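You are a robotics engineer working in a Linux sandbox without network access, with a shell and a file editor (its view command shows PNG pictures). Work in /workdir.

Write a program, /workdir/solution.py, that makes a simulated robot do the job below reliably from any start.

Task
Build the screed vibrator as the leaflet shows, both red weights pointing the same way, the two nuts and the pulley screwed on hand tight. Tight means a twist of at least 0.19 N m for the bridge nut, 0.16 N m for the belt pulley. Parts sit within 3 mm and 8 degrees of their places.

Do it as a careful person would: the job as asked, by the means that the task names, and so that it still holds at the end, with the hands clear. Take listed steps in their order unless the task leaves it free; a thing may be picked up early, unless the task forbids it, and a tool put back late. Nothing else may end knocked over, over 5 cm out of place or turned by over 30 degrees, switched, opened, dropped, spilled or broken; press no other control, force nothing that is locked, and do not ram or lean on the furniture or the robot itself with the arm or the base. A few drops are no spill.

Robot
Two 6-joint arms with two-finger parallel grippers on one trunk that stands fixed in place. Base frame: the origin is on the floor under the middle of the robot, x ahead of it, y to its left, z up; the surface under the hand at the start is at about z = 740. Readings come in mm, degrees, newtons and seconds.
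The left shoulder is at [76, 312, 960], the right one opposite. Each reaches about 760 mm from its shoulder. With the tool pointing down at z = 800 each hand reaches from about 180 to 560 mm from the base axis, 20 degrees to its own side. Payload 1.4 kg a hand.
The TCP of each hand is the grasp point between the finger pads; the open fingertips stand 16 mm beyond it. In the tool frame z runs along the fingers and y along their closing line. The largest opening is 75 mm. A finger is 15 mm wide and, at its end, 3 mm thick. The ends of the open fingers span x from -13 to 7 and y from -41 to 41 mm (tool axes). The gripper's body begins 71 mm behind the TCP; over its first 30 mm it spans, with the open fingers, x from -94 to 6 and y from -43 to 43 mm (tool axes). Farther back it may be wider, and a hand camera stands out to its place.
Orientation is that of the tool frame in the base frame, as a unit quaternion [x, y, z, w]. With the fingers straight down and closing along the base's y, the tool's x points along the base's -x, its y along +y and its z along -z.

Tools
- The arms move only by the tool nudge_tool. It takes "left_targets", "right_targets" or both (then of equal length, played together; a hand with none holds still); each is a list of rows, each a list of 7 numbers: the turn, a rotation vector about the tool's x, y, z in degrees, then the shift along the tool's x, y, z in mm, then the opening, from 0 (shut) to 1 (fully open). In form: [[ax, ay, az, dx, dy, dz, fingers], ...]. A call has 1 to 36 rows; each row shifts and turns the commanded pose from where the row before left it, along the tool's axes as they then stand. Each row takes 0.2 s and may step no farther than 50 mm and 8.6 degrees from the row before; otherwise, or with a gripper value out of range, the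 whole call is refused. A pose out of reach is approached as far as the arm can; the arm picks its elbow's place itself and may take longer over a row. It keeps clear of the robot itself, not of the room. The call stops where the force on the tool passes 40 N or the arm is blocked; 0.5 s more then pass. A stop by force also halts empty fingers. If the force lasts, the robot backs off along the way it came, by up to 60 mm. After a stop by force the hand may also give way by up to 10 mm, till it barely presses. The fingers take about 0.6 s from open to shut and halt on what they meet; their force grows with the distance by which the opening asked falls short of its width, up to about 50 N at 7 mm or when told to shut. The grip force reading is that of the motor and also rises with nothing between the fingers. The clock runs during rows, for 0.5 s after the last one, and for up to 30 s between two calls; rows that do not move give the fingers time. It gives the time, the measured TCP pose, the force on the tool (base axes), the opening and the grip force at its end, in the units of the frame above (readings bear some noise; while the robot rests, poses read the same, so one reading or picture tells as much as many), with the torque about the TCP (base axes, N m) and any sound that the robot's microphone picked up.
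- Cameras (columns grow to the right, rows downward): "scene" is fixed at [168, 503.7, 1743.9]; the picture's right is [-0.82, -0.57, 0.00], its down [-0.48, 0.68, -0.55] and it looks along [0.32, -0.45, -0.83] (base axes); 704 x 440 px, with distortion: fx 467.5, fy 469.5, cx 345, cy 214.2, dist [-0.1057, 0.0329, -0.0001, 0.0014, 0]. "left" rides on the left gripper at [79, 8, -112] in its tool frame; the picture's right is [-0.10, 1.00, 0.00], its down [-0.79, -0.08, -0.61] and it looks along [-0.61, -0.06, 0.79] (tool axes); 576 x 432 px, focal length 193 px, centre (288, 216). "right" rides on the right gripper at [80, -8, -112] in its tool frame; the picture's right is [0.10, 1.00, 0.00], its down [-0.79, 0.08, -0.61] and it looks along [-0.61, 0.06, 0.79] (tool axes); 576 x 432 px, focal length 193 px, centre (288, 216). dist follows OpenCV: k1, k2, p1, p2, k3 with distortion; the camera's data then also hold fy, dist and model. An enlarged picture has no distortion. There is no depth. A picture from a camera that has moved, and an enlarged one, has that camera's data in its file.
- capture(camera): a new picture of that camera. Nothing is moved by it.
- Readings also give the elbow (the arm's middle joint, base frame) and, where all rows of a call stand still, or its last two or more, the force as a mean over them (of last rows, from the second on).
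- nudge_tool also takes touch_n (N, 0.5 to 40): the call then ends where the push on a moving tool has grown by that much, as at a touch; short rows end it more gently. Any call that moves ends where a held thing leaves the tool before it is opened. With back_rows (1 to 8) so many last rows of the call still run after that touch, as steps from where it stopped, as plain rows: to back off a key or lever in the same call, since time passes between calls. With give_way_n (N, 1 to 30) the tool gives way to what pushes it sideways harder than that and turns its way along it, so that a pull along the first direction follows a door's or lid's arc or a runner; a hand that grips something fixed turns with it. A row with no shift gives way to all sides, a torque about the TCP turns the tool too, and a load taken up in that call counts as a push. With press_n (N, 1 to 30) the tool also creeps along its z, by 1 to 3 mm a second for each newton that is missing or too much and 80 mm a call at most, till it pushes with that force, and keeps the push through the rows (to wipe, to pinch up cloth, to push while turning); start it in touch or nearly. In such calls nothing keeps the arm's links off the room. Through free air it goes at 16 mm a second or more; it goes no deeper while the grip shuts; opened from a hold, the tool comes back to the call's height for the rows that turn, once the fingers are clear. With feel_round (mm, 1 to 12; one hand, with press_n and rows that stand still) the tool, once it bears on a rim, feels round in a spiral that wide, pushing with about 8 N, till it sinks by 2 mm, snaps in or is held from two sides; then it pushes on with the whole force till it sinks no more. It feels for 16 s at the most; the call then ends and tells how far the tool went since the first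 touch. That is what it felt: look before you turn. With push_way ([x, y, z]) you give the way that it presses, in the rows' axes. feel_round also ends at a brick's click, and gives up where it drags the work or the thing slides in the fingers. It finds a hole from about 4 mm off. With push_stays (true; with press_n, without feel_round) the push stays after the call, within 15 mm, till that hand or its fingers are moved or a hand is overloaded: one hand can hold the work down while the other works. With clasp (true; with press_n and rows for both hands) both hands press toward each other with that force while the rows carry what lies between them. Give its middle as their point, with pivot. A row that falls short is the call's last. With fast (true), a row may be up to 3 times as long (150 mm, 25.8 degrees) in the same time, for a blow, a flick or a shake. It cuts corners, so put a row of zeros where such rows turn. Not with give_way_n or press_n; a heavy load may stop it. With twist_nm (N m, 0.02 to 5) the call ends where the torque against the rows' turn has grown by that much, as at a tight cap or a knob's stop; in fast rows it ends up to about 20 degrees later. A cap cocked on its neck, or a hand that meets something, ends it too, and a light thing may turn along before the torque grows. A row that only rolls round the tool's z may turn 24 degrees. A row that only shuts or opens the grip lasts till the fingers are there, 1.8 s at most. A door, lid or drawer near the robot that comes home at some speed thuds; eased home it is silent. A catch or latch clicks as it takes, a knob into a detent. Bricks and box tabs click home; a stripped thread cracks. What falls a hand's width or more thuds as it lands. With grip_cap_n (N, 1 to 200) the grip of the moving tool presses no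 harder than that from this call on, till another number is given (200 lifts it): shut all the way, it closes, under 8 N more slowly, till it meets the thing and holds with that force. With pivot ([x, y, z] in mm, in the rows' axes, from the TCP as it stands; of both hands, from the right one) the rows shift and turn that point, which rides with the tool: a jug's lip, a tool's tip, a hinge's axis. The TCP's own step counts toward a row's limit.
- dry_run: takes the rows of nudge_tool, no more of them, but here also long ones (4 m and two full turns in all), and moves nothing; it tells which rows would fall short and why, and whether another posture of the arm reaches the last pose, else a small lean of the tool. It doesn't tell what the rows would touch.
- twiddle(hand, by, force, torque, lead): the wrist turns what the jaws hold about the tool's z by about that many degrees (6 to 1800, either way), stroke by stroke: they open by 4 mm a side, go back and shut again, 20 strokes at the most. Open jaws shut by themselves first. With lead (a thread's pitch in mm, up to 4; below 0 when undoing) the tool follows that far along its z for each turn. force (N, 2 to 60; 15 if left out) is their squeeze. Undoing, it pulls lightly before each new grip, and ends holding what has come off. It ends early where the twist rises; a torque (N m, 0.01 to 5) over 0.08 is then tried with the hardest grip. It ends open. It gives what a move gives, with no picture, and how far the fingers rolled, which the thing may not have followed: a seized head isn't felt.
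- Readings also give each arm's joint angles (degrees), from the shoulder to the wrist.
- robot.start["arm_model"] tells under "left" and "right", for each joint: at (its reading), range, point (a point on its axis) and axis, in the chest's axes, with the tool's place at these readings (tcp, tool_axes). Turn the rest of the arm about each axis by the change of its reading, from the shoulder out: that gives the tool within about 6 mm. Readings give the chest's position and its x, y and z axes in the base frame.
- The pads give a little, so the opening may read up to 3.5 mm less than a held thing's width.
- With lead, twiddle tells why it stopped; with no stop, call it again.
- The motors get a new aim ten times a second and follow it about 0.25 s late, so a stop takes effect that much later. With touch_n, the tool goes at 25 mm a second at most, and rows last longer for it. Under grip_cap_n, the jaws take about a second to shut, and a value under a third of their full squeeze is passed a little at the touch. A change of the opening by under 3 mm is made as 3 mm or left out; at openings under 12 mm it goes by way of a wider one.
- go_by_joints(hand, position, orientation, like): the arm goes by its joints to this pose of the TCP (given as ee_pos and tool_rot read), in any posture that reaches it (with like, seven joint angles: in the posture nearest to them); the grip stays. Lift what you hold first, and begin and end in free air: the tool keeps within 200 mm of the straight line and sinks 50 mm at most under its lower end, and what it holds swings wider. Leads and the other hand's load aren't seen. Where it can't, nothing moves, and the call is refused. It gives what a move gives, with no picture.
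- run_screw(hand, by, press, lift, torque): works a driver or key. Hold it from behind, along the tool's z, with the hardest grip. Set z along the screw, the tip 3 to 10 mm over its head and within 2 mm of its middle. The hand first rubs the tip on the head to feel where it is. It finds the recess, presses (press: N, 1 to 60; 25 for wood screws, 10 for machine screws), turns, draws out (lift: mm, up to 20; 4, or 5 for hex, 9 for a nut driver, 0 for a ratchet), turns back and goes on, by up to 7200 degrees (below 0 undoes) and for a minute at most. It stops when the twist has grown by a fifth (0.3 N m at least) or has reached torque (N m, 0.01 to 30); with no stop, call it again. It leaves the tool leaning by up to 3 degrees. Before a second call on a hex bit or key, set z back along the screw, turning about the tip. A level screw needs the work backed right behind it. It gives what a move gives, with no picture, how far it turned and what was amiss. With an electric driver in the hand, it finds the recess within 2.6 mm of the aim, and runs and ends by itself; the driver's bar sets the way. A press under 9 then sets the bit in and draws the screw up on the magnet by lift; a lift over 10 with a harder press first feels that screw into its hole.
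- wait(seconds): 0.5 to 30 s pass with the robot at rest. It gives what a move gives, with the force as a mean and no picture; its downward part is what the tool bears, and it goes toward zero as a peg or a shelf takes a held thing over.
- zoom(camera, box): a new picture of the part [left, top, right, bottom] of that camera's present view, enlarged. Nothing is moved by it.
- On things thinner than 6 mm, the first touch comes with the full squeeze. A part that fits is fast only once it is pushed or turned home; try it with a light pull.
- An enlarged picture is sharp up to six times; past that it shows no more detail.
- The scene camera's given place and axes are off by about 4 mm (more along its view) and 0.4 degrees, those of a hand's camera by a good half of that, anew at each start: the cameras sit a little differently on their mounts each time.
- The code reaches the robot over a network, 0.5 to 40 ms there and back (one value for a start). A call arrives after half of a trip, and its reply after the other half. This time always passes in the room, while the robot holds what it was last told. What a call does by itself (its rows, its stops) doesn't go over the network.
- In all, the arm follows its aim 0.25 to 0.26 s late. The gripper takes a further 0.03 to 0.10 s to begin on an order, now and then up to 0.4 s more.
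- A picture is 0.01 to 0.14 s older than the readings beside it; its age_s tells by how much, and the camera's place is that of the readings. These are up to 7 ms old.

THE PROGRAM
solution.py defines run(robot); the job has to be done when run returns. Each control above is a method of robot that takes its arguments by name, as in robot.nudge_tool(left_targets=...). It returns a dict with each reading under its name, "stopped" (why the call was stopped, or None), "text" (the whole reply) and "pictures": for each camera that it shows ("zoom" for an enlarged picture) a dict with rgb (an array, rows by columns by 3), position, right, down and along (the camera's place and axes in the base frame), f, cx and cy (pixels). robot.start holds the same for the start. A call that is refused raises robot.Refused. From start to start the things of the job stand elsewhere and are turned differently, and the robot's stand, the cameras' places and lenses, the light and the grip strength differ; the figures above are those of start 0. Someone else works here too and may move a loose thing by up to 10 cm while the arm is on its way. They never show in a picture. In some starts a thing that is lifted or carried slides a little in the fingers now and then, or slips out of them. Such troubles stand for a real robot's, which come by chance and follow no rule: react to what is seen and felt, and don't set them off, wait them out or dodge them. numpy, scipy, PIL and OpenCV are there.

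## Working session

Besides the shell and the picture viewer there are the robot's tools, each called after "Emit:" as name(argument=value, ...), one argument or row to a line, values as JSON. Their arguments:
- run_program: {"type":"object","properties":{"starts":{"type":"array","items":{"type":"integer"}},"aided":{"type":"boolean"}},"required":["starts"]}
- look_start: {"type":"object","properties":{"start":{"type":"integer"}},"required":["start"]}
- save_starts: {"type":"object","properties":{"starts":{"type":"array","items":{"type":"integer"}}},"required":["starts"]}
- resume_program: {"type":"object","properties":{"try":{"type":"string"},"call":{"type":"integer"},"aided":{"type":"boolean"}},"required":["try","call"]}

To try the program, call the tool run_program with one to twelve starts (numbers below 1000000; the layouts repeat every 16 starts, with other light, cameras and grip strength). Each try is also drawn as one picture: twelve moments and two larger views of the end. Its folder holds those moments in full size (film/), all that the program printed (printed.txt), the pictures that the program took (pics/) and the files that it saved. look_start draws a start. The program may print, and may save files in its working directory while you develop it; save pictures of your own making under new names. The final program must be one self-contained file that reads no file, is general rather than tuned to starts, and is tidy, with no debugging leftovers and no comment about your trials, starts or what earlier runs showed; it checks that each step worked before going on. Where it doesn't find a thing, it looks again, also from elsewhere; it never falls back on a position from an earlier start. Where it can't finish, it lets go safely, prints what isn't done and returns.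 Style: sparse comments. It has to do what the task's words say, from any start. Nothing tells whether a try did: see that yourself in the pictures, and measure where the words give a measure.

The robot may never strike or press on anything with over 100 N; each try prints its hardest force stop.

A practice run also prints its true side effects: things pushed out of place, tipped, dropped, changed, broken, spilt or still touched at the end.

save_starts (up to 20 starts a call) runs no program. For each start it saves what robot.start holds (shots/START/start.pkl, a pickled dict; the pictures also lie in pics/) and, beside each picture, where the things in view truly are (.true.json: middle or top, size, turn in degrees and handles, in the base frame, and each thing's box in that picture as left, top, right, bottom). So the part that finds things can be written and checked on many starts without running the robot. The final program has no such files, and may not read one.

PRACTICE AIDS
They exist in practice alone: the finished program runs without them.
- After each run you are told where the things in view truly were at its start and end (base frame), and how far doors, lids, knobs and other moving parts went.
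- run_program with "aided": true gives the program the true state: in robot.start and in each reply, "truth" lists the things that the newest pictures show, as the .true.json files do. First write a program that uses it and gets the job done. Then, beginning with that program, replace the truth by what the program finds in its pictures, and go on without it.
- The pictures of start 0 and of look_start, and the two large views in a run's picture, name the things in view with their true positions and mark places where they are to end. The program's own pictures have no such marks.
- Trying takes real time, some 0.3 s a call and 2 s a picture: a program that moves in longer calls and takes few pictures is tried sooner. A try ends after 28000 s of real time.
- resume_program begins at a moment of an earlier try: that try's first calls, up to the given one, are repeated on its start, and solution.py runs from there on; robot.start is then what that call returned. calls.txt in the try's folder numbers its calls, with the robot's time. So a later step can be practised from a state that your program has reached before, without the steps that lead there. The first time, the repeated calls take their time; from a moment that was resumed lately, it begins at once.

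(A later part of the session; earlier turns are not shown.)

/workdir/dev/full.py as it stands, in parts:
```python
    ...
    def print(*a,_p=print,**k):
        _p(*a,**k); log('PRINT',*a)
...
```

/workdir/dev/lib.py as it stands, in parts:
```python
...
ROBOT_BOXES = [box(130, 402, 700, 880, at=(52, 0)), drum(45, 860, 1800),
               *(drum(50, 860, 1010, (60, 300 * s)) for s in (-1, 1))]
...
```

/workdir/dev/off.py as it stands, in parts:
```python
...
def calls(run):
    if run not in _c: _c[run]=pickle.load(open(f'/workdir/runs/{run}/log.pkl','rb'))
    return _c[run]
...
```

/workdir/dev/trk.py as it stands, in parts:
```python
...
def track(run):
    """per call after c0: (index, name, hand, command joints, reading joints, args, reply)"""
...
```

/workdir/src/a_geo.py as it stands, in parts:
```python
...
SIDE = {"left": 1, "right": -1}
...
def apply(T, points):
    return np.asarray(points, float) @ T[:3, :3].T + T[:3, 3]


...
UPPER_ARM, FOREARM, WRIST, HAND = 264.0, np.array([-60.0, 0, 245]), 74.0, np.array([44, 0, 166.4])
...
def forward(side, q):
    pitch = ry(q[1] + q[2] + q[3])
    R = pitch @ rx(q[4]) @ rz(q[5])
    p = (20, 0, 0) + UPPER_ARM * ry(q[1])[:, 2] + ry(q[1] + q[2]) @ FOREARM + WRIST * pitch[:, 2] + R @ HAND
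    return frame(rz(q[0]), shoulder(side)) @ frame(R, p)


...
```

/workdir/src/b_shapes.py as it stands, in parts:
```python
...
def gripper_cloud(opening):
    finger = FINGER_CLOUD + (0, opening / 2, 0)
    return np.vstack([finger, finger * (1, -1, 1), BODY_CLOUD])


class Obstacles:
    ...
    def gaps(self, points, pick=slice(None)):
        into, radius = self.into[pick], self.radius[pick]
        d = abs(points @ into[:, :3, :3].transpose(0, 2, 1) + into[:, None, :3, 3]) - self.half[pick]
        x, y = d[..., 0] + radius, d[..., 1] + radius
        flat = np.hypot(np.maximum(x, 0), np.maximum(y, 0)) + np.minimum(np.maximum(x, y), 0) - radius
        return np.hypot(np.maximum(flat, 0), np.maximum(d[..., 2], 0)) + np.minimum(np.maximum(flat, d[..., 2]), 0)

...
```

```bash
cd /workdir; grep -v "orient\|  try\|^\[[0-9]* [0-9]*s\] aim\|swinging" runs/048_start26/log.txt | cut -c1-220 | sed -n '/DONE 9/,$p' | head -90
```

```text
[1286 1674s] DONE 9 second nut
[1286 1674s] plan pulley [ 116.58 -574.69] right fit 25.46 gap 7.0 tilt 22.0 to [ 412.75 -328.57] 120
[1289 1679s] sight pulley 13 0.79 1.0 [-0.12 -1.09  1.77]
[1294 1682s] sight pulley 6 0.82 1.0 [ 0.   -0.18 -0.06]
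[1295 1682s] REACH ["right hand out of reach, approached as far as the arm can: row 1 (row 1: the arm would meet the robot's body; short by 5.0 mm and 0.0 degrees)"]
[1297 1683s] REACH ["right hand out of reach, approached as far as the arm can: row 1 (row 1: the arm would meet the robot's body; short by 6.0 mm and 0.0 degrees)"]
[1299 1684s] REACH ["right hand out of reach, approached as far as the arm can: row 1 (row 1: the arm would meet the robot's body; short by 8.0 mm and 0.0 degrees)"]
[1301 1685s] REACH ["right hand out of reach, approached as far as the arm can: row 1 (row 1: the arm would meet the robot's body; short by 9.0 mm and 0.0 degrees)"]
[1303 1686s] REACH ["right hand out of reach, approached as far as the arm can: row 1 (row 1: the arm would meet the robot's body; short by 9.0 mm and 0.0 degrees)"]
[1305 1687s] REACH ["right hand out of reach, approached as far as the arm can: row 1 (row 1: the arm would meet the robot's body; short by 8.0 mm and 0.0 degrees)"]
[1306 1687s] grip error [  0.34  -0.06 -24.96] [0.1  0.13 0.12]
[1306 1687s] PRINT pulley: the fingers did not get around the pulley
[1309 1690s] plan pulley [ 116.58 -574.69] right fit 24.98 gap 7.0 tilt 22.0 to [ 412.75 -328.57] 120
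[1312 1692s] sight pulley 13 0.86 1.0 [ 0.66 -1.97  1.54]
[1319 1697s] sight pulley 6 0.82 1.0 [0.08 1.18 0.54]
[1338 1708s] grip error [-0.79  0.39  0.33] [-0.01  0.04  0.1 ]
[1342 1713s] held pulley 0.85 0.98 [-0.5   0.46 -0.44] [-0.57  0.49  0.  ] 55.4
[1343 1717s] REACH ['right hand out of reach, approached as far as the arm can: row 18 (row 18: joint 4 at its end (1 is at the shoulder); short by 18.0 mm and 7.0 degrees)']
[1346 1720s] held pulley 0.74 0.98 [ 0.02 -0.03 -0.03] [ 0.    0.01 -0.  ] 55.4
[1372 1759s] PRINT pulley: the hand does not come to rest at its aim
[1375 1765s] REACH ['right hand out of reach, approached as far as the arm can: row 10 (row 10: joint 1 at its end (1 is at the shoulder); short by 20.0 mm and 3.0 degrees)']
[1378 1767s] held pulley 0.89 0.98 [-0.07 -0.05 -0.04] [-0.14  0.09 -0.  ] 55.4
[1391 1788s] REACH ["right hand out of reach, approached as far as the arm can: row 9 (row 9: the arm would meet the robot's body; short by 35.0 mm and 6.0 degrees)"]
[1392 1789s] put down pulley [ -23.64 -483.83  740.2 ] 29.05
[1393 1790s] plan pulley [ -23.64 -483.83] right fit 21.19 gap 7.0 tilt 29.0 to [ 412.75 -328.57] 120
[1394 1792s] REACH ['right hand out of reach, approached as far as the arm can: row 7 (row 7: joint 4 at its end (1 is at the shoulder); short by 8.0 mm and 3.0 degrees)']
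[1396 1793s] sight pulley 13 0.06 1.0 [  5.48 -10.05   4.7 ]
[1397 1794s] sight pulley 40 0.15 1.0 [-38.55  12.95  13.38]
[1397 1794s] PRINT pulley: the pulley is not where it was
[1398 1794s] REACH ['right hand out of reach, approached as far as the arm can: row 1 (row 1: joint 4 at its end (1 is at the shoulder); short by 25.0 mm and 2.0 degrees)']
[1436 1827s] clutter 36
[1461 1848s] blob [ 386.07 -663.92  750.2 ] 12.94 shaft 0.27
[1465 1854s] blob [  337.62 -1007.01   750.2 ] 146.82 nut 0.63
[1469 1860s] blob [  360.83 -1003.22   750.2 ] 131.08 block 0.57
[1473 1866s] blob [ -70.35 -474.98  750.2 ] 32.98 pulley 0.89
[1473 1866s] clutter 36
[1473 1866s] plan pulley [ -69.72 -476.55] right fit 19.89 gap 7.0 tilt 29.0 to [ 412.75 -328.57] 120
[1474 1869s] REACH ["right hand out of reach, approached as far as the arm can: row 12 (row 12: the arm would meet the robot's body; short by 13.0 mm and 5.0 degrees)"]
[1476 1870s] sight pulley 13 0.83 1.0 [-1.58 -0.55  3.16]
[1477 1871s] REACH ["right hand out of reach, approached as far as the arm can: row 1 (row 1: the arm would meet the robot's body; short by 8.0 mm and 3.0 degrees)"]
[1479 1872s] REACH ["right hand out of reach, approached as far as the arm can: row 1 (row 1: the arm would meet the robot's body; short by 9.0 mm and 4.0 degrees)"]
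[1481 1873s] REACH ["right hand out of reach, approached as far as the arm can: row 1 (row 1: the arm would meet the robot's body; short by 10.0 mm and 4.0 degrees)"]
[1483 1874s] REACH ["right hand out of reach, approached as far as the arm can: row 1 (row 1: the arm would meet the robot's body; short by 10.0 mm and 4.0 degrees)"]
[1485 1875s] REACH ["right hand out of reach, approached as far as the arm can: row 1 (row 1: the arm would meet the robot's body; short by 11.0 mm and 3.0 degrees)"]
[1487 1876s] REACH ["right hand out of reach, approached as far as the arm can: row 1 (row 1: the arm would meet the robot's body; short by 11.0 mm and 3.0 degrees)"]
[1489 1877s] sight pulley 6 0.82 1.0 [-0.19 -0.14 -0.1 ]
[1490 1877s] REACH ["right hand out of reach, approached as far as the arm can: row 1 (row 1: the arm would meet the robot's body; short by 11.0 mm and 1.0 degrees)"]
[1492 1878s] REACH ["right hand out of reach, approached as far as the arm can: row 1 (row 1: the arm would meet the robot's body; short by 11.0 mm and 1.0 degrees)"]
[1494 1879s] REACH ["right hand out of reach, approached as far as the arm can: row 1 (row 1: the arm would meet the robot's body; short by 11.0 mm and 1.0 degrees)"]
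[1496 1880s] REACH ["right hand out of reach, approached as far as the arm can: row 1 (row 1: the arm would meet the robot's body; short by 11.0 mm and 1.0 degrees)"]
[1498 1881s] REACH ["right hand out of reach, approached as far as the arm can: row 1 (row 1: the arm would meet the robot's body; short by 10.0 mm and 1.0 degrees)"]
[1504 1888s] stopped right stopped in row 3 (right hand): the force on the tool passed its limit at 42 N (the readings are from after the
[1506 1889s] grip error [-87.55  85.3    0.94] [ 1.98  1.07 -2.77]
[1506 1889s] PRINT pulley: the fingers did not get around the pulley
[1509 1893s] plan pulley [ -69.72 -476.55] right fit 20.04 gap 7.0 tilt 29.0 to [ 412.75 -328.57] 120
[1510 1894s] REACH ["right hand out of reach, approached as far as the arm can: row 4 (row 4: the arm would meet the robot's body; short by 29.0 mm and 1.0 degrees)"]
[1512 1895s] sight pulley 13 0.83 0.9 [-1.41 -0.53  2.97]
[1513 1895s] REACH ["right hand out of reach, approached as far as the arm can: row 1 (row 1: the arm would meet the robot's body; short by 7.0 mm and 1.0 degrees)"]
[1516 1897s] REACH ["right hand out of reach, approached as far as the arm can: row 1 (row 1: the arm would meet the robot's body; short by 9.0 mm and 1.0 degrees)"]
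[1518 1898s] REACH ["right hand out of reach, approached as far as the arm can: row 1 (row 1: the arm would meet the robot's body; short by 8.0 mm and 1.0 degrees)"]
[1520 1899s] REACH ["right hand out of reach, approached as far as the arm can: row 1 (row 1: the arm would meet the robot's body; short by 10.0 mm and 1.0 degrees)"]
[1522 1901s] REACH ["right hand out of reach, approached as far as the arm can: row 1 (row 1: the arm would meet the robot's body; short by 7.0 mm and 2.0 degrees)"]
[1526 1903s] sight pulley 6 0.81 1.0 [ 0.06 -0.07  0.12]
[1549 1921s] grip error [  4.4   50.25 -23.22] [ 3.17 -4.94 -9.92]
[1549 1921s] PRINT pulley: the fingers did not get around the pulley
[1552 1924s] plan pulley [ -69.72 -476.55] right fit 18.2 gap 7.0 tilt 29.0 to [ 412.75 -328.57] 120
[1555 1926s] sight pulley 13 0.0 0.0 [-0. -0. -0.]
[1556 1927s] sight pulley 40 0.0 0.0 [-0. -0. -0.]
[1556 1927s] PRINT pulley: the pulley is not where it was
[1557 1928s] REACH ['right hand out of reach, approached as far as the arm can: row 4 (row 4: joint 6 at its end (1 is at the shoulder); short by 9.0 mm and 2.0 degrees)']
[1586 1955s] REACH ['right hand out of reach, approached as far as the arm can: row 6 (row 6: joint 4 at its end (1 is at the shoulder); short by 11.0 mm and 1.0 degrees)']
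[1590 1957s] blob [ 402.27 -995.52  750.2 ] 11.54 shaft 0.26
[1594 1963s] blob [  349.68 -1000.36   750.2 ] 127.21 nut 0.53
[1597 1966s] clutter 35
[1612 1982s] blob [ 699.2  -391.51  750.2 ] 12.1 nut 0.22
[1619 1989s] blob [ 386.43 -664.57  750.2 ] 13.78 shaft 0.31
[1627 1997s] blob [ 505.51 -798.84  750.2 ] 20.48 shaft 0.21
[1628 1999s] blob [ 428.54 -849.34  750.2 ] 16.11 None 0.0
[1629 2001s] blob [ 498.73 -929.07  750.2 ] 9.67 None 0.0
[1636 2007s] clutter 35
[1656 2027s] blob [ 209.8 -217.8  750.2] 25.3 bridge 0.2
[1673 2042s] blob [  384.86 -1005.1    750.2 ] 23.44 block 0.38
[1677 2048s] blob [  343.16 -1000.12   750.2 ] 127.13 spacer 0.55
[1678 2052s] blob [ 505.2  -799.16  750.2 ] 22.66 bridge 0.22
[1679 2054s] blob [ 433.48 -845.59  750.2 ] 19.63 shaft 0.09
[1680 2056s] blob [ 550.03 -795.83  750.2 ] 10.36 nut 0.19
[1681 2057s] blob [ 564.04 -874.57  750.2 ] 11.3 None 0.0
[1684 2060s] clutter 35
[1706 2083s] blob [ 387.19 -665.4   750.2 ] 20.89 nut 0.36
[1707 2085s] blob [ 695.65 -398.94  750.2 ] 14.47 block 0.26
```

```bash
cd /workdir; cat dev/trk.py dev/off.py; grep -c "robot's body" runs/04[78]*/log.txt; sed -n '/^\[134[3-9] /p;/^\[13[5-9][0-9] /p' runs/048_start26/log.txt | cut -c1-200
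```

```text
from off import *
import re
def track(run):
    """per call after c0: (index, name, hand, command joints, reading joints, args, reply)"""
    C=calls(run); b=restore(None,f'/workdir/runs/{run}/c0.pkl'); n0=int(re.search(r'c0 (\d+)',open(f'/workdir/runs/{run}/log.txt').read()).group(1))
    P=lambda d,h: frame(Rotation.from_quat(d[h+'_tool_rot']).as_matrix(),d[h+'_ee_pos'])
    cmd={h.name:h.command for h in b.hands}; out=[]; h='left'
    for i,(n,k,d) in enumerate(C):
        if i<n0 or n=='zoom': continue
        if n=='nudge_tool': h='left' if 'left_targets' in k else 'right'
        for r in k.get(h+'_targets',[]): cmd[h]=cmd[h]@frame(rot(r[:3]),r[3:6])
        if d.get('stopped'): cmd[h]=P(d,h)
        out.append((i+1,n,h,inverse(SIDE[h],cmd[h]),inverse(SIDE[h],P(d,h)),k,d))
    return out
if __name__=='__main__':
    prev=None
    for i,n,h,c,r,k,d in track(sys.argv[1]):
        if int(sys.argv[2])<=i<=int(sys.argv[3]):
            if n!='wait' or abs(r-prev).max()>.05: print(i,n[:4],len(k.get(h+'_targets',[])),'dq',(r-prev).round(2),'lead',(c-r).round(2),d[h+'_ft_force'])
        prev=r
import sys;sys.path.insert(0,'/workdir/dev')
from lib import *
from PIL import Image
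_c={}
def calls(run):
    if run not in _c: _c[run]=pickle.load(open(f'/workdir/runs/{run}/log.pkl','rb'))
    return _c[run]
def pic(run,i):
    """picture of the i-th (0-based) logged call"""
    p=list(calls(run)[i][2]['pictures'].values())[0]
    for f in sorted(glob.glob(f'/workdir/runs/{run}/pics/*.json')):
        if 'true' in f: continue
        d=json.load(open(f))
        if np.allclose(d['position'],p['position']) and abs(d['f']-p['f'])<.01 and abs(d['cx']-p['cx'])<.01 and abs(d.get('age_s',0)-p.get('age_s',0))<1e-4:
            d['rgb']=np.array(Image.open(f[:-5]+'.png').convert('RGB')); return d
def view_at(b,run,i):
    n,k,d=calls(run)[i]; h=[h for h in b.hands if h.name==k['camera']][0]; h.note(d); return h,h.view_of(pic(run,i))
runs/047_start16/log.txt:0
runs/047_start17/log.txt:0
runs/047_start18/log.txt:0
runs/047_start20/log.txt:0
runs/047_start21/log.txt:0
runs/047_start22/log.txt:0
runs/047_start23/log.txt:0
runs/047_start24/log.txt:0
runs/047_start25/log.txt:0
runs/047_start27/log.txt:0
runs/047_start29/log.txt:0
runs/047_start31/log.txt:0
runs/048_start17/log.txt:0
runs/048_start19/log.txt:0
runs/048_start20/log.txt:0
runs/048_start21/log.txt:0
runs/048_start26/log.txt:25
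runs/048_start28/log.txt:0
runs/048_start30/log.txt:0
runs/048_start31/log.txt:0
runs/048_start32/log.txt:0
runs/048_start34/log.txt:0
runs/048_start38/log.txt:0
runs/048_start41/log.txt:0
[1343 1717s] REACH ['right hand out of reach, approached as far as the arm can: row 18 (row 18: joint 4 at its end (1 is at the shoulder); short by 18.0 mm and 7.0 degrees)']
[1345 1719s] orient 0.89 0.8 [ 1.7  -0.84  0.51] [-0.36 -0.11  0.14]
[1346 1720s] held pulley 0.74 0.98 [ 0.02 -0.03 -0.03] [ 0.    0.01 -0.  ] 55.4
[1350 1730s] orient 0.89 0.68 [-0.25  0.1   1.17] [ 0.26 -0.06 -0.25]
[1350 1730s] aim [-23.74  82.59  10.27] [ -0.68 -15.34  -3.07]
[1353 1735s] orient 0.89 0.63 [-0.13  0.26 -0.73] [ 0.08  0.02 -0.1 ]
[1353 1735s] aim [-11.62  -3.32  -7.95] [ 7.   -5.79 -0.65]
[1355 1739s] swinging 1.02 0.11
[1357 1740s] orient 0.9 0.58 [-0.8   0.57 -0.22] [ 0.07  0.18 -0.02]
[1357 1740s] aim [  0.06 -23.87 -11.84] [6.4  2.71 0.27]
[1360 1744s] orient 0.88 0.58 [0.02 0.14 0.04] [0.08 0.03 0.06]
[1360 1744s] aim [ -0.4  -19.42 -10.16] [2.18 6.8  1.08]
[1363 1748s] orient 0.89 0.59 [ 0.03  0.52 -0.03] [ 0.03 -0.    0.07]
[1363 1748s] aim [-0.96 -7.99 -7.36] [-2.63  6.58  1.71]
[1366 1751s] orient 0.89 0.6 [-0.27 -0.12  0.09] [-0.04 -0.   -0.01]
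[1366 1751s] aim [2.17 0.86 0.96] [-5.72  1.93  0.37]
[1369 1755s] orient 0.86 0.57 [ 0.21 -0.76 -0.17] [-0.08 -0.01 -0.01]
[1369 1755s] aim [6.48 5.64 4.36] [-3.53 -4.16 -1.47]
[1372 1759s] orient 0.89 0.58 [ 0.25 -0.1   0.22] [-0.06 -0.07 -0.02]
[1372 1759s] aim [5.35 7.31 1.4 ] [ 1.08 -4.92 -0.95]
[1372 1759s] PRINT pulley: the hand does not come to rest at its aim
[1375 1765s] REACH ['right hand out of reach, approached as far as the arm can: row 10 (row 10: joint 1 at its end (1 is at the shoulder); short by 20.0 mm and 3.0 degrees)']
[1376 1766s] swinging 0.14 0.18
[1378 1767s] held pulley 0.89 0.98 [-0.07 -0.05 -0.04] [-0.14  0.09 -0.  ] 55.4
[1391 1788s] REACH ["right hand out of reach, approached as far as the arm can: row 9 (row 9: the arm would meet the robot's body; short by 35.0 mm and 6.0 degrees)"]
[1392 1789s] put down pulley [ -23.64 -483.83  740.2 ] 29.05
[1393 1790s] plan pulley [ -23.64 -483.83] right fit 21.19 gap 7.0 tilt 29.0 to [ 412.75 -328.57] 120
[1394 1792s] REACH ['right hand out of reach, approached as far as the arm can: row 7 (row 7: joint 4 at its end (1 is at the shoulder); short by 8.0 mm and 3.0 degrees)']
[1396 1793s] sight pulley 13 0.06 1.0 [  5.48 -10.05   4.7 ]
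[1397 1794s] sight pulley 40 0.15 1.0 [-38.55  12.95  13.38]
[1397 1794s] PRINT pulley: the pulley is not where it was
[1398 1794s] REACH ['right hand out of reach, approached as far as the arm can: row 1 (row 1: joint 4 at its end (1 is at the shoulder); short by 25.0 mm and 2.0 degrees)']
```

```bash
cd /workdir/dev; python3 trk.py 048_start26 1286 1310; python3 trk.py 048_start26 1340 1394
```

```text
1286 nudg 6 dq [ 0.06 -0.67 -3.51  4.87  0.03  0.2 ] lead [-0.26 -0.67  0.1  -0.11 -0.27 -0.01] [0.3, 0.2, -0.9]
1287 nudg 28 dq [-74.39 -19.85  50.82 -46.6   29.15  76.28] lead [-0.62 -0.12  1.01 -0.67  0.09  0.13] [0.1, 1.1, 0.7]
1290 nudg 3 dq [-0.83 -0.05  0.78 -0.29 -0.1   0.02] lead [-0.52 -0.35  0.83 -0.46  0.23  0.14] [1.3, -1.1, -0.5]
1292 nudg 4 dq [-0.04  3.81  1.42 -5.55  0.02 -0.04] lead [-0.37 -0.15  0.89 -0.61  0.35  0.2 ] [0.3, 0.1, 2.7]
1295 nudg 6 dq [-0.03  0.05  0.11 -0.16 -0.01 -0.03] lead [-0.25  5.19  2.15 -7.11  0.47  0.24] [0.1, -0.3, 1.0]
1297 nudg 6 dq [ 0.   -0.02  0.02 -0.01  0.    0.  ] lead [ -0.13  11.02   2.81 -13.5    0.58   0.27] [0.1, -0.4, 1.2]
1299 nudg 5 dq [0. 0. 0. 0. 0. 0.] lead [ -0.    17.98   2.88 -20.42   0.7    0.31] [0.1, 1.2, 0.7]
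1301 nudg 5 dq [0. 0. 0. 0. 0. 0.] lead [  0.11  25.2    2.21 -26.87   0.81   0.33] [0.5, -0.2, 1.4]
1303 nudg 5 dq [0. 0. 0. 0. 0. 0.] lead [  0.19  32.47   0.79 -32.62   0.91   0.33] [-0.7, 0.0, 1.3]
1304 wait 0 dq [ 0.02  0.09 -0.01 -0.08  0.01  0.02] lead [  0.17  32.38   0.8  -32.54   0.91   0.31] [0.2, -0.6, 1.2]
1305 nudg 5 dq [-0.   -0.01  0.02 -0.02  0.01  0.07] lead [  0.25  39.44  -1.24 -37.45   0.99   0.23] [-0.6, 0.5, 0.9]
1307 nudg 6 dq [ -0.28 -18.88 -20.23  38.85  -0.33  -0.38] lead [  0.27  18.88  20.22 -38.85   0.33   0.37] [0.8, -0.8, -1.6]
1308 nudg 2 dq [-0.26  0.11 -0.36  0.22 -0.38 -0.03] lead [  0.53  18.77  20.59 -39.07   0.71   0.4 ] [0.4, -0.2, 0.3]
1309 nudg 4 dq [ 0.16 -0.53 -2.18  2.95  0.11  0.14] lead [  0.42  16.14  21.55 -37.66   0.61   0.31] [-0.5, -0.2, -0.7]
1310 nudg 5 dq [ -1.62  -0.3   -0.96   2.07  -7.78 -20.33] lead [  0.25  16.1   21.6  -37.08   0.47   0.16] [0.2, 1.1, -0.8]
1340 nudg 7 dq [-0.04 -7.01 -1.63 10.29 -0.01  0.08] lead [  0.08  37.05  -0.15 -38.01   0.56   0.1 ] [0.5, 0.4, -4.6]
1343 nudg 33 dq [ 26.4   -4.76 -63.33  77.03  -5.62 -31.42] lead [ 45.25  16.9   15.13 -17.7   -8.21 -49.33] [-0.2, 0.8, -3.5]
1347 nudg 36 dq [ 37.61  28.84   3.93 -28.5   10.24  33.85] lead [ 55.99  -6.04  46.36 -41.62  -6.97 -35.84] [1.0, 1.0, -1.7]
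1348 nudg 1 dq [ 0.   -0.01 -0.01  0.02  0.    0.  ] lead [ 56.    -5.9   46.39 -41.8   -6.97 -35.83] [1.2, -0.7, -2.9]
1351 nudg 18 dq [ 15.25 -16.52  20.69 -14.56   9.29  15.2 ] lead [ 51.39 -12.55  57.15 -51.37 -15.11 -37.34] [0.8, 0.9, -1.5]
1354 nudg 12 dq [  3.45  -9.87  12.83 -10.97   0.74   3.77] lead [ 43.34  -9.31  55.3  -50.25 -24.02 -42.49] [0.5, 0.6, 0.5]
1355 wait 0 dq [-0.18 -0.02 -0.02  0.03 -0.05 -0.06] lead [ 43.52  -9.29  55.33 -50.29 -23.97 -42.43] [0.6, 0.6, -2.7]
1358 nudg 10 dq [-3.26 -3.4   5.29 -6.31 -5.03 -0.66] lead [ 38.89  -2.54  48.07 -42.75 -27.97 -46.81] [1.6, 0.2, -1.4]
1359 wait 0 dq [-0.    0.06 -0.1   0.15 -0.    0.  ] lead [ 38.9   -2.6   48.17 -42.9  -27.97 -46.81] [1.4, 0.7, -2.7]
1361 nudg 10 dq [-4.92  0.9  -0.35 -0.12 -6.48 -1.78] lead [ 39.13   3.16  41.42 -35.43 -25.6  -49.47] [-0.1, 1.1, -0.6]
1364 nudg 10 dq [-3.23  4.53 -4.43  5.22 -4.3  -3.35] lead [ 42.64   4.44  39.01 -33.17 -18.97 -48.8 ] [0.5, 0.1, -0.9]
1367 nudg 10 dq [ 0.66  4.5  -5.99  7.45  2.45 -2.44] lead [ 45.55   1.18  42.64 -38.36 -14.73 -45.64] [0.6, 0.0, -1.8]
1370 nudg 10 dq [ 2.4   0.08 -1.04  1.01  5.36  1.25] lead [ 46.04  -2.18  47.36 -44.53 -15.81 -43.76] [0.0, -0.2, -1.5]
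1373 nudg 14 dq [-43.08 -10.63 -23.82  42.71  16.49  46.41] lead [ 43.07  10.63  23.82 -42.71 -16.49 -46.41] [0.6, -0.5, -3.7]
1374 nudg 4 dq [-0.13  0.43 -4.55  3.65 -0.04 -0.02] lead [ 42.88   9.16  26.12 -43.06 -16.53 -46.7 ] [-0.5, 1.8, -3.7]
1375 nudg 14 dq [-95.76 -50.69  43.53  -9.12 -12.25 -40.65] lead [ 71.03  69.07  -4.31 -61.13  -4.54  -2.18] [7.2, -11.5, -0.4]
1376 wait 0 dq [ 0.08  0.16 -0.09  0.1   0.11  0.09] lead [ 70.95  68.91  -4.22 -61.23  -4.65  -2.28] [6.7, -10.8, -1.1]
1379 nudg 36 dq [ 67.99  72.1   -1.68 -65.77  -2.73  -2.73] lead [ 48.25  51.51 -49.1   -0.49 -15.26 -25.66] [-1.2, 2.8, -1.5]
1380 nudg 2 dq [ 0.04  1.24 -1.02 -0.17 -0.51 -0.62] lead [ 48.55  51.21 -49.66   0.42 -14.97 -25.52] [-0.6, 2.0, -1.3]
1382 nudg 4 dq [ 2.98  0.21 -0.19 -1.17 -1.01  0.72] lead [ 47.49  49.15 -45.7   -0.79 -15.89 -26.1 ] [0.4, -1.2, -1.7]
1384 nudg 3 dq [-0.   -0.04 -0.09  0.32 -0.41  0.15] lead [ 47.4   48.85 -45.26  -0.89 -15.75 -26.03] [1.5, -6.3, -5.4]
1385 wait 0 dq [-0.03  0.03  0.05 -0.08 -0.01 -0.03] lead [ 47.43  48.82 -45.31  -0.81 -15.74 -26.01] [0.5, -2.5, -3.4]
1386 nudg 5 dq [ 0.01  0.5   0.49 -1.41 -0.04 -0.07] lead [ 47.53  49.72 -46.75   0.1  -15.67 -25.82] [-0.1, -1.1, -1.2]
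1387 nudg 4 dq [-0.01  0.35  0.24 -0.61 -0.16  0.02] lead [ 47.6   50.06 -47.47   0.49 -15.49 -25.78] [0.3, -0.2, -0.2]
1388 nudg 3 dq [ 0.    0.66  0.2  -0.77  0.09  0.08] lead [ 47.64  49.87 -48.02   1.12 -15.56 -25.82] [-0.1, -0.3, -1.4]
1389 nudg 4 dq [ 0.02  0.61  0.02 -0.64 -0.01 -0.07] lead [ 47.68  50.04 -48.61   1.53 -15.54 -25.69] [-0.5, -1.3, 0.2]
1390 nudg 3 dq [-0.04  0.06 -0.01 -0.04  0.    0.05] lead [ 47.77  50.57 -49.02   1.39 -15.53 -25.69] [-0.5, 1.1, 3.5]
1391 nudg 14 dq [-37.06 -57.13  17.67  38.46   8.13  11.99] lead [ 37.06  57.25 -17.59 -38.32  -8.12 -11.99] [-0.1, -2.5, -1.4]
1392 nudg 2 dq [-0.06 -0.09 -0.39 -0.27  0.01 -0.05] lead [ 37.11  57.34 -17.19 -38.05  -8.13 -11.94] [-0.1, -0.9, 0.3]
1393 nudg 9 dq [  0.2   -0.75 -12.22  12.49   0.02   0.12] lead [ 36.41  50.05  -9.03 -38.43  -8.31 -12.54] [0.3, 0.8, -1.4]
1394 nudg 23 dq [-19.79  -8.48 -14.03  28.98   7.53  25.31] lead [ 29.31  33.73  38.44 -60.4   14.01  41.81] [1.5, -3.2, 1.6]
```

```bash
cd /workdir/dev; cat > t22.py <<'E'
from trk import *
run='048_start26'
O=Obstacles(ROBOT_BOXES,0)
for i,n,h,c,r,k,d in track(run):
    if n=='nudge_tool' and ("robot's body" in d['text'] or i in (1292,1336,1338)):
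        T=forward(SIDE[h],r); P=apply(T,gripper_cloud(d[h+'_opening']))
        g=O.gaps(P); j=np.unravel_index(g.argmin(),g.shape)
        print(i,r.round(0),T[:3,3].round(0),'gap',g.min().round(1),j[0],gripper_cloud(d[h+'_opening'])[j[1]].round(0),P[j[1]].round(0), 'wrist',apply(T,-HAND).round(0))
E
python3 t22.py; grep -n "REACH\|stopped" ../runs/048_start32/log.txt | cut -c1-200
```

```text
1292 [-80.  11. 144.   6.  -1.   2.] [ 112. -563.  783.] gap 19.6 0 [ 100.   22. -138.] [ 111. -422.  880.] wrist [ 105. -550.  955.]
1295 [-80.  11. 144.   6.  -1.   2.] [ 112. -563.  783.] gap 19.3 0 [ 100.   22. -138.] [ 111. -421.  880.] wrist [ 105. -550.  954.]
1297 [-80.  11. 144.   6.  -1.   2.] [ 112. -563.  783.] gap 19.2 0 [ 100.   22. -138.] [ 111. -421.  880.] wrist [ 105. -550.  954.]
1299 [-80.  11. 144.   6.  -1.   2.] [ 112. -563.  783.] gap 19.2 0 [ 100.   22. -138.] [ 111. -421.  880.] wrist [ 105. -550.  954.]
1301 [-80.  11. 144.   6.  -1.   2.] [ 112. -563.  783.] gap 19.2 0 [ 100.   22. -138.] [ 111. -421.  880.] wrist [ 105. -550.  954.]
1303 [-80.  11. 144.   6.  -1.   2.] [ 112. -563.  783.] gap 19.1 0 [ 100.   22. -138.] [ 111. -421.  880.] wrist [ 105. -549.  954.]
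1305 [-80.  11. 144.   6.  -1.   3.] [ 112. -563.  782.] gap 19.2 0 [ 100.   22. -138.] [ 111. -421.  880.] wrist [ 105. -550.  954.]
1336 [-81.  17. 144.   1.  -9. -18.] [ 112. -563.  758.] gap 28.1 0 [ 100.   22. -138.] [  61. -430.  855.] wrist [  99. -553.  929.]
1391 [-112.  -28.  141.   47.    6.   12.] [ -18. -473.  912.] gap -4.0 2 [ 100.  -22. -138.] [  48. -345. 1005.] wrist [  -4. -459. 1083.]
1474 [-113.   -2.  144.   29.   21.   54.] [ -50. -489.  822.] gap 24.1 0 [  6. -64. -55.] [ -34. -426.  876.] wrist [ -27. -501.  992.]
1477 [-114.   -2.  145.   28.   21.   55.] [ -51. -487.  820.] gap 21.9 0 [  6. -64. -55.] [ -34. -424.  874.] wrist [ -26. -498.  990.]
1479 [-114.   -2.  145.   28.   21.   55.] [ -51. -487.  820.] gap 21.9 0 [  6. -64. -55.] [ -34. -424.  874.] wrist [ -26. -498.  990.]
1481 [-114.   -2.  145.   28.   21.   55.] [ -51. -487.  820.] gap 21.8 0 [  6. -64. -55.] [ -34. -424.  874.] wrist [ -26. -498.  990.]
1483 [-114.   -2.  145.   28.   21.   55.] [ -51. -487.  820.] gap 21.8 0 [  6. -64. -55.] [ -34. -424.  874.] wrist [ -26. -498.  990.]
1485 [-114.   -2.  145.   28.   21.   55.] [ -51. -487.  820.] gap 21.8 0 [  6. -64. -55.] [ -34. -424.  874.] wrist [ -27. -498.  990.]
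1487 [-114.   -2.  145.   28.   21.   55.] [ -51. -487.  820.] gap 21.8 0 [  6. -64. -55.] [ -34. -424.  874.] wrist [ -27. -498.  990.]
1490 [-114.   -2.  145.   28.   21.   55.] [ -51. -487.  820.] gap 21.7 0 [  6. -64. -55.] [ -34. -424.  874.] wrist [ -27. -497.  990.]
1492 [-114.   -2.  145.   28.   21.   55.] [ -51. -487.  820.] gap 21.7 0 [  6. -64. -55.] [ -34. -424.  874.] wrist [ -27. -497.  990.]
1494 [-114.   -2.  145.   28.   21.   55.] [ -51. -487.  820.] gap 21.7 0 [  6. -64. -55.] [ -34. -424.  874.] wrist [ -27. -497.  990.]
1496 [-114.   -2.  145.   28.   21.   55.] [ -51. -487.  820.] gap 21.7 0 [  6. -64. -55.] [ -34. -424.  874.] wrist [ -27. -497.  990.]
1498 [-114.   -2.  145.   28.   21.   55.] [ -51. -487.  820.] gap 21.6 0 [  6. -64. -55.] [ -34. -424.  874.] wrist [ -27. -497.  990.]
1510 [-111.    1.  150.   18.   21.   71.] [ -40. -502.  794.] gap 30.0 0 [-72. -64. -55.] [ -80. -432.  870.] wrist [ -13. -495.  964.]
1513 [-111.    0.  151.   18.   21.   70.] [ -42. -499.  796.] gap 27.3 0 [-72. -64. -55.] [ -82. -429.  872.] wrist [ -15. -491.  966.]
1516 [-111.    0.  151.   18.   21.   70.] [ -41. -498.  795.] gap 27.0 0 [-72. -64. -55.] [ -82. -429.  871.] wrist [ -15. -491.  965.]
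1518 [-111.    0.  151.   18.   21.   70.] [ -42. -498.  796.] gap 27.0 0 [-72. -64. -55.] [ -83. -429.  872.] wrist [ -15. -491.  966.]
1520 [-111.    0.  151.   18.   21.   70.] [ -42. -498.  796.] gap 27.0 0 [-72. -64. -55.] [ -83. -429.  872.] wrist [ -15. -491.  966.]
1522 [-111.    0.  151.   18.   21.   70.] [ -42. -498.  796.] gap 26.9 0 [-72. -64. -55.] [ -83. -429.  872.] wrist [ -15. -491.  966.]
282:[715 1038s] stopped right stopped in row 12 (right hand): the force on the tool passed its limit at 40 N (the readings are from after th
285:[720 1048s] REACH ["right hand out of reach, approached as far as the arm can: row 1 (row 1: the arm can't take that pose from this posture; short by 0.0 mm and 3.0 degrees)"]
390:[912 1282s] REACH ["right hand out of reach, approached as far as the arm can: row 1 (row 1: the arm can't take that pose from this posture; short by 0.0 mm and 3.0 degrees)"]
```

```bash
cd /workdir; grep -c "REACH" runs/04[78]*/log.txt; grep -h REACH runs/04[78]*/log.txt | grep -v "robot's body" | cut -c1-200 | head -20; ls runs/048_start26 runs/048_start26/film
```

```text
runs/047_start16/log.txt:0
runs/047_start17/log.txt:0
runs/047_start18/log.txt:0
runs/047_start20/log.txt:0
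runs/047_start21/log.txt:0
runs/047_start22/log.txt:0
runs/047_start23/log.txt:0
runs/047_start24/log.txt:0
runs/047_start25/log.txt:0
runs/047_start27/log.txt:0
runs/047_start29/log.txt:0
runs/047_start31/log.txt:0
runs/048_start17/log.txt:0
runs/048_start19/log.txt:0
runs/048_start20/log.txt:0
runs/048_start21/log.txt:0
runs/048_start26/log.txt:31
runs/048_start28/log.txt:1
runs/048_start30/log.txt:0
runs/048_start31/log.txt:0
runs/048_start32/log.txt:2
runs/048_start34/log.txt:0
runs/048_start38/log.txt:0
runs/048_start41/log.txt:0
[1343 1717s] REACH ['right hand out of reach, approached as far as the arm can: row 18 (row 18: joint 4 at its end (1 is at the shoulder); short by 18.0 mm and 7.0 degrees)']
[1375 1765s] REACH ['right hand out of reach, approached as far as the arm can: row 10 (row 10: joint 1 at its end (1 is at the shoulder); short by 20.0 mm and 3.0 degrees)']
[1394 1792s] REACH ['right hand out of reach, approached as far as the arm can: row 7 (row 7: joint 4 at its end (1 is at the shoulder); short by 8.0 mm and 3.0 degrees)']
[1398 1794s] REACH ['right hand out of reach, approached as far as the arm can: row 1 (row 1: joint 4 at its end (1 is at the shoulder); short by 25.0 mm and 2.0 degrees)']
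[1557 1928s] REACH ['right hand out of reach, approached as far as the arm can: row 4 (row 4: joint 6 at its end (1 is at the shoulder); short by 9.0 mm and 2.0 degrees)']
[1586 1955s] REACH ['right hand out of reach, approached as far as the arm can: row 6 (row 6: joint 4 at its end (1 is at the shoulder); short by 11.0 mm and 1.0 degrees)']
[1081 1486s] REACH ["left hand out of reach, approached as far as the arm can: row 1 (row 1: the arm can't take that pose from this posture; short by 0.0 mm and 5.0 degrees)"]
[720 1048s] REACH ["right hand out of reach, approached as far as the arm can: row 1 (row 1: the arm can't take that pose from this posture; short by 0.0 mm and 3.0 degrees)"]
[912 1282s] REACH ["right hand out of reach, approached as far as the arm can: row 1 (row 1: the arm can't take that pose from this posture; short by 0.0 mm and 3.0 degrees)"]
runs/048_start26:
c0.pkl
c0.stages
c1.pkl
c1.stages
c2.pkl
c2.stages
c3.pkl
c3.stages
c4.pkl
c4.stages
c5.pkl
c5.stages
c6.pkl
c6.stages
c7.pkl
c7.stages
c8.pkl
c8.stages
c9.pkl
c9.stages
calls.txt
film
film.png
k
log.pkl
log.txt
pics
printed.txt
solution.py

runs/048_start26/film:
00_0s.png
01_89s.png
02_153s.png
03_302s.png
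04_462s.png
05_782s.png
06_971s.png
07_1340s.png
08_1646s.png
09_2246s.png
10_2626s.png
11_3019s.png
```

```bash
cd /workdir/dev; python3 trk.py 048_start32 706 740; python3 - <<'E'
from off import *
C=calls('048_start32')
for i in (714,719): print(C[i][2]['text'][:700]); print(C[i][1])
E
```

```text
706 nudg 31 dq [-0.01  0.79 -0.98  0.84 -0.63 -0.05] lead [-0.02  3.1   2.83  3.28  1.65 -0.6 ] [1.3, 0.9, 9.4]
707 wait 0 dq [-0.01 -0.02  0.07 -0.04 -0.   -0.01] lead [-0.01  3.13  2.76  3.32  1.66 -0.59] [1.8, 0.8, 9.5]
709 nudg 31 dq [-0.07 -0.27  1.08 -0.7  -0.38  0.54] lead [0.17 5.77 3.15 5.98 3.05 0.55] [0.9, 0.0, 14.2]
710 wait 0 dq [-0.01  0.07 -0.13  0.07 -0.01 -0.01] lead [0.18 5.7  3.28 5.91 3.06 0.56] [1.8, 0.5, 13.1]
712 nudg 31 dq [-0.24  0.76 -0.68  0.55 -1.26 -0.56] lead [ 0.18  7.73  4.51  8.31  3.99 -0.86] [-0.9, -0.6, 18.0]
715 nudg 31 dq [-0.36  0.62 -0.03 -1.03 -0.5  -0.19] lead [0. 0. 0. 0. 0. 0.] [-0.8, -0.2, 0.9]
716 wait 0 dq [-0.01 -0.02  0.06 -0.04 -0.   -0.01] lead [ 0.01  0.02 -0.06  0.04  0.    0.01] [-1.9, -1.1, 1.7]
718 nudg 6 dq [ 0.08  0.37 -0.08  0.21  0.38  0.03] lead [-0.06  3.69  2.49  3.67  1.49 -0.2 ] [0.1, 0.3, 11.4]
719 nudg 6 dq [-0.05 -0.51  0.49 -0.45 -0.12 -0.  ] lead [ 0.05  0.69 -0.36  0.63  0.21 -0.01] [-2.6, -1.6, 1.6]
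720 nudg 2 dq [-0.01  0.04 -0.52  0.47 -0.03 -0.06] lead [0.05 0.66 0.16 0.16 0.25 0.06] [-2.8, -1.3, 0.1]
721 nudg 8 dq [-0.11 -3.85  2.11  2.   -0.26 -0.02] lead [  0.16   5.74 -14.32   9.3    0.51   0.08] [-2.1, -0.5, -1.5]
726 nudg 11 dq [ 16.03  -8.37  32.89 -30.93  18.89  29.65] lead [-0.15  2.01 -6.12  5.5   0.14  0.06] [0.4, 1.0, 0.0]
730 nudg 4 dq [-0.24  2.31 -6.62  5.48  0.52  0.3 ] lead [-0.3   2.11 -6.5   6.02  0.02  0.28] [-5.3, -5.9, 0.4]
731 wait 0 dq [ 0.02 -0.02 -0.03  0.05  0.01  0.01] lead [-0.32  2.13 -6.47  5.96  0.01  0.27] [-3.1, -2.3, 0.3]
732 nudg 3 dq [-0.18 -0.15  0.12  0.02  0.    0.19] lead [-0.31  1.89 -6.12  6.08 -0.13  0.28] [5.3, 5.4, -1.1]
733 wait 0 dq [-0.12  0.2  -0.26  0.21 -0.01 -0.12] lead [-0.19  1.69 -5.86  5.88 -0.11  0.39] [-0.2, 0.6, 0.0]
735 nudg 3 dq [ 0.04 -0.15  0.3   0.54 -0.11  0.28] lead [-0.09  1.44 -5.62  5.3  -0.13  0.25] [-1.0, -1.8, -0.3]
736 wait 0 dq [-0.    0.03 -0.06  0.03 -0.   -0.  ] lead [-0.09  1.41 -5.56  5.27 -0.12  0.25] [-2.8, -1.0, -0.8]
737 nudg 5 dq [ 0.16  2.26  1.92 -5.13 -0.    0.06] lead [-0.14  1.21 -4.62  4.88 -0.12  0.06] [-1.0, -3.0, 0.3]
738 wait 0 dq [-0.08 -0.    0.06 -0.07 -0.01  0.03] lead [-0.06  1.21 -4.68  4.95 -0.1   0.03] [0.3, 0.5, 0.5]
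740 nudg 3 dq [-0.02  0.19  0.49 -0.3  -0.04  0.04] lead [-0.02  1.27 -4.99  5.19 -0.05 -0.25] [-1.5, -2.3, 0.3]
clock: 938.8
left_ee_pos: [130.0, 552.2, 1060.9]
left_tool_rot: [-0.603, 0.787, 0.081, 0.104]
left_ft_force: [-0.2, 0.5, -0.1]
left_torque: [0.01, 0.02, -0.03]
left_opening: 27.9
left_gripper_force: 0.0
left_joint angles: [-74.4, -3.8, 0.0, 88.9, 79.8, 90.2, 0.5]
left_elbow: [61.1, 301.9, 1222.9]
right_ee_pos: [517.1, 55.5, 852.9]
right_tool_rot: [-0.536, 0.795, 0.17, 0.227]
right_ft_force: [-0.8, -0.2, 0.9]
right_torque: [-0.02, -0.02, 0.05]
right_opening: 53.3
right_gripper_force: 50.4
right_joint angles: [34.6, 60.3, 0.0, 45.4, 46.6, 71.3, -28.7]
right_elbow: [265.0, -158.1, 1090.9]
right joints allow a turn about the tool's z of: [150.0, -90.0]
chest position: [-0.0, 0.0, 960.1]
chest ax
{'right_targets': [[-0.57, 1.29, 0.52, 7.0, 1.6, 5.4, 0.0], [-0.56, 1.29, 0.51, 6.9, 1.6, 5.5, 0.0], [-0.57, 1.3, 0.51, 6.9, 1.5, 5.4, 0.0], [-0.48, 1.03, 0.45, 5.6, 1.4, 5.6, 0.0], [-0.27, 0.17, 0.1, 0.6, 1.5, 0.2, 0.0], [-0.4, 0.67, 0.29, 3.0, 2.0, 0.2, 0.0], [-0.12, 0.7, 0.3, 3.4, 0.3, -0.1, 0.0], [0.47, 0.03, 0.06, 0.6, -2.5, -0.5, 0.0], [0.9, -0.95, -0.3, -4.0, -4.4, -0.7, 0.0], [0.8, -1.5, -0.49, -6.8, -3.3, -0.4, 0.0], [0.08, -1.11, -0.36, -5.5, 0.4, 0.3, 0.0], [-0.84, 0.15, 0.1, 0.1, 4.7, 0.8, 0.0], [-1.3, 1.51, 0.61, 6.4, 6.6, 0.7, 0.0], [-0.96, 2.04, 0.82, 9.3, 4.2, 0.2, 0.0], [0.01, 1.31, 0.53, 6.5, -0.8, -0.6, 0.0], [1.04, -0.28, -0.05, -0.4, -5.6, -1.0, 0.0], [1.48, -1.73, -0.55, -7.4, -7.0, -1.1, 0.0], [1.03, -2.15, -0.7, -9.8, -4.3, -0.6, 0.0], [-0.02, -1.28, -0.41, -6.4, 1.2, 0.4, 0.0], [-1.01, 0.31, 0.15, 0.8, 5.6, 0.9, 0.0], [-1.28, 1.59, 0.64, 6.8, 6.4, 0.7, 0.0], [-0.79, 1.81, 0.71, 8.3, 3.4, 0.1, 0.0], [0.1, 0.94, 0.39, 4.8, -1.0, -0.4, 0.0], [0.79, -0.33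, -0.07, -1.0, -4.2, -0.8, 0.0], [0.9, -1.14, -0.35, -4.9, -4.2, -0.6, 0.0], [0.44, -1.08, -0.34, -5.0, -1.6, -0.1, 0.0], [-0.13, -0.38, -0.09, -2.0, 1.1, 0.2, 0.0], [-0.4, 0.32, 0.15, 1.3, 2.2, 0.4, 0.0], [-0.25, 0.49, 0.21, 2.2, 1.2, 0.1, 0.0], [0.08, 0.13, 0.09, 0.7, -0.4, -0.1, 0.0], [-0.0, -0.0, -0.0, 0.0, 0.0, -0.0, 0.0]]}
clock: 945.3
left_ee_pos: [130.0, 552.2, 1060.9]
left_tool_rot: [-0.603, 0.787, 0.081, 0.104]
left_ft_force: [-0.5, 0.5, 0.3]
left_mean force: [0.08, 0.01, 0.15]
left_torque: [-0.03, 0.01, -0.05]
left_opening: 27.9
left_gripper_force: 0.1
left_joint angles: [-74.4, -3.9, 0.0, 88.9, 79.8, 90.2, 0.5]
left_elbow: [61.1, 301.9, 1222.9]
right_ee_pos: [517.2, 54.9, 854.0]
right_tool_rot: [-0.536, 0.795, 0.168, 0.227]
right_ft_force: [-2.8, -1.3, 0.1]
right_mean force: [-2.65, -1.47, -0.8]
right_torque: [0.02, -0.02, 0.04]
right_opening: 73.5
right_gripper_force: 0.0
right_joint angles: [34.6, 60.4, 0.0, 45.1, 46.9, 71.5, -28.7]
right_elbow: [265.1, -158.2, 1090.9]
right hand out of reach, approach
{'right_targets': [[0.0, 0.0, 0.0, 0.0, 0.0, 0.0, 0.984], [0.0, 0.0, 0.0, 0.0, 0.0, 0.0, 0.984]]}
```

```bash
cd /workdir/dev; python3 - <<'E'
from trk import *
for run in ('048_start32','048_start28','048_start19'):
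    print(run)
    T=track(run); last=0
    for i,n,h,c,r,k,d in T:
        if n=='nudge_tool' and len(k[h+'_targets'])>=9 and abs(np.array(d[h+'_ft_force'])).max()<2.5 and i>last+40 and i>500:
            print(i,h[0],(c-r).round(1),r.round(0)); last=i
E
```

```text
048_start32
516 l [ 0.1 -0.7  0.4 -0.8  0.   0.1] [ 21.  16. 141. -17.   1.  -4.]
560 l [-0.2  0.3 -0.2 -0.4 -0.2 -0.1] [-29.  44.  66.  46.  -1.  -5.]
621 l [-0.   0.1  0.2 -0.3  0.1  0.1] [-28.  51.  54.  55.   1.  -3.]
715 r [0. 0. 0. 0. 0. 0.] [ 35.  60.  45.  47. -19. -29.]
759 r [  0.3   9.8 -22.2  13.    0.3   0.2] [ 27.  57.  43.  67. -29. -70.]
811 r [-0.4  4.5 -8.5  8.6 -1.5  2.2] [37. 47. 63. 47. 25. 52.]
882 r [-0.2  4.2 -7.9  8.2 -0.9  2. ] [36. 47. 65. 45. 24. 52.]
925 r [  0.1  11.6 -25.4  16.3  -0.1   1.6] [ 27.  54.  50.  62. -29. -71.]
973 r [  0.1  13.3 -26.9  16.5   0.4   1.5] [ 27.  54.  49.  64. -29. -70.]
1025 r [  0.    9.2 -19.4  13.4  -0.3   1.4] [ 27.  51.  54.  59. -28. -67.]
1069 r [  0.2  13.2 -28.1  17.6  -0.    2. ] [ 26.  49.  52.  63. -28. -70.]
1117 r [  0.    8.8 -18.4  12.9   0.3   1.7] [ 27.  51.  55.  53. -26. -57.]
1182 l [-0.  -0.5  1.1 -0.8  0.1 -0.2] [-22.  43.  62.  57. -12. -38.]
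1224 l [-0.4 -0.2  0.5  0.1 -0.  -0.7] [-22.  43.  67.  52. -12. -37.]
1270 l [-0.5 -0.3  1.4 -0.8 -0.4 -0.5] [-23.  43.  69.  50. -12. -38.]
1311 l [-0.5 -0.   0.8 -0.3 -0.3 -0.5] [-23.  43.  70.  49. -12. -38.]
1362 l [-0.3 -0.7  1.1 -0.6  0.  -0.3] [-23.  43.  70.  49. -12. -37.]
1420 r [ 0.2 -0.3 -0.9 -0.6  0.2  0.4] [ 50.  26. 115.  14.  -2.  -2.]
1488 l [-0.2 -0.4  0.9 -0.7 -0.4 -0. ] [-31.  57.  44.  67. -17. -58.]
1572 l [-0.3  0.1  0.   0.2 -0.3 -0. ] [-30.  56.  45.  66. -17. -58.]
1645 l [-0.3 -1.   1.9 -1.3 -0.3  0.1] [-30.  57.  45.  66. -17. -58.]
048_start28
518 r [-0.1 -1.  -0.3 -1.   0.4  0.3] [32. 48. 55. 63. 14. 33.]
586 l [ 0.   0.3 -0.2 -0.3 -0.1  0. ] [-41.  45.  61.  37.  -5.  -0.]
627 r [-0.1 -0.3  0.5 -0.3  0.2 -0.1] [29. 55. 46. 61.  1.  1.]
691 r [ 0.2 -0.2 -0.6 -0.5 -0.6 -0.1] [ 24.  49.  54.  58. -18. -38.]
738 r [-0.3  0.2 -0.5  0.4  0.1  0.1] [-75.  -4.  90.  79.  -0.  -0.]
816 r [-0.1 -0.4  1.1 -1.1 -0.2  0. ] [ 18.  54.  46.  75. -21. -72.]
859 r [0.1 0.4 0.1 0.5 0.3 0.8] [23. 48. 60. 60. 17. 49.]
901 r [-0.2  0.2  0.  -0.3  0.  -0.1] [ 18.  54.  47.  74. -21. -72.]
942 r [-0.2  0.1  0.  -0.2 -0.1 -0.2] [ 18.  55.  47.  74. -21. -73.]
987 r [-0.   0.6 -0.4  1.   0.1  0.6] [23. 49. 62. 58. 17. 49.]
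1029 r [-0.6 -0.3  0.3  0.2  0.2  0.2] [-74.  -4.  89.  80.  -0.  -0.]
1086 l [  0.1   7.3 -13.3  10.5   0.7   0.7] [-37.  49.  57.  53. -25. -52.]
1131 l [  0.2   7.8 -14.7  11.2   0.7   0.7] [-37.  50.  55.  53. -26. -53.]
1179 l [  0.1   6.7 -13.   11.3   0.6   0.3] [-39.  45.  65.  44. -29. -51.]
1224 l [ 0.1  0.7 -1.2  0.9  0.2 -0.9] [-37.  51.  54.  54. -26. -57.]
1270 l [ 0.1  0.5 -0.9  1.   0.3 -0.4] [-37.  50.  56.  52. -24. -50.]
1360 r [-0.2  0.4  0.1  0.4 -0.3  0.9] [33. 57. 46. 66. 26. 60.]
1401 r [-0.4  0.5  0.3 -0.1 -0.6 -0.2] [ 23.  56.  46.  66. -26. -62.]
1447 r [-0.2  1.1 -1.2  1.5 -0.3  1.2] [33. 56. 49. 64. 26. 60.]
1493 r [-0.5  0.2 -0.2  0.4 -0.  -0.3] [ 23.  57.  48.  64. -26. -61.]
1534 r [-0.4  0.1  0.3 -0.1 -0.5  0.1] [ 23.  57.  46.  66. -26. -62.]
048_start19
519 r [ 0.  -0.4 -0.3  0.2 -0.1 -0. ] [25. 42. 68. 55.  5. 25.]
564 l [-0.1  0.   0.  -0.9 -0.   0.2] [-42.  52.  55.  33.   1.   1.]
609 r [-0.2  0.4  0.3 -0.4 -0.   0.2] [-28.  35.  98.  24.  10.  30.]
677 r [-0.4 -0.3  0.3  0.1 -0.1  0. ] [-75.  -4.  89.  80.   0.  -0.]
723 l [-0.2 -0.4 -0.2  0.  -0.2 -0.2] [-50.  23. 118.  17.   5.   4.]
772 r [-0.1  0.6  0.4  1.  -0.2  0.5] [17. 36. 80. 42.  8. 26.]
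830 r [-0.2  0.2  0.2  0.8 -0.1  0.7] [17. 35. 82. 39.  8. 25.]
874 r [-0.2 -0.2  0.6 -0.8 -0.1 -0.3] [ 12.  50.  55.  76. -23. -99.]
919 r [-0.1  0.4  0.   0.8  0.2  0.6] [17. 35. 84. 38.  8. 25.]
963 r [-0.7 -1.   0.8  0.1  0.2  0.1] [-74.  -3.  88.  80.  -0.  -0.]
1004 l [-0.2 -0.7 -0.5  0.7 -0.2 -0.1] [-45.  19. 143. -31.  12.   6.]
1129 r [-0.2 -0.8  1.1 -1.2 -0.1  0.4] [ 28.  61.  36.  71. -21. -61.]
1206 r [-0.1  1.2 -1.6  1.7  0.2  1.4] [33. 58. 44. 64. 18. 61.]
1255 r [0.  0.1 0.4 0.1 0.3 0.6] [ 28.  19. 125.  11.  -2.  -1.]
1303 r [-0.   1.1 -0.2  1.3 -0.2  1.1] [25. 42. 71. 45. 12. 35.]
1354 r [-0.2 -0.3  0.9 -0.8 -0.5  0.1] [ 20.  55.  47.  75. -23. -86.]
1396 r [-0.2  0.5  0.   0.3 -0.3  1.3] [25. 42. 72. 45. 11. 35.]
1442 r [-0.2  0.5 -0.1  0.7 -0.4  1.2] [25. 42. 73. 44. 12. 35.]
1499 r [-0.5 -0.5  0.3  0.3  0.3  0.2] [-75.  -4.  89.  79.  -0.  -0.]
```

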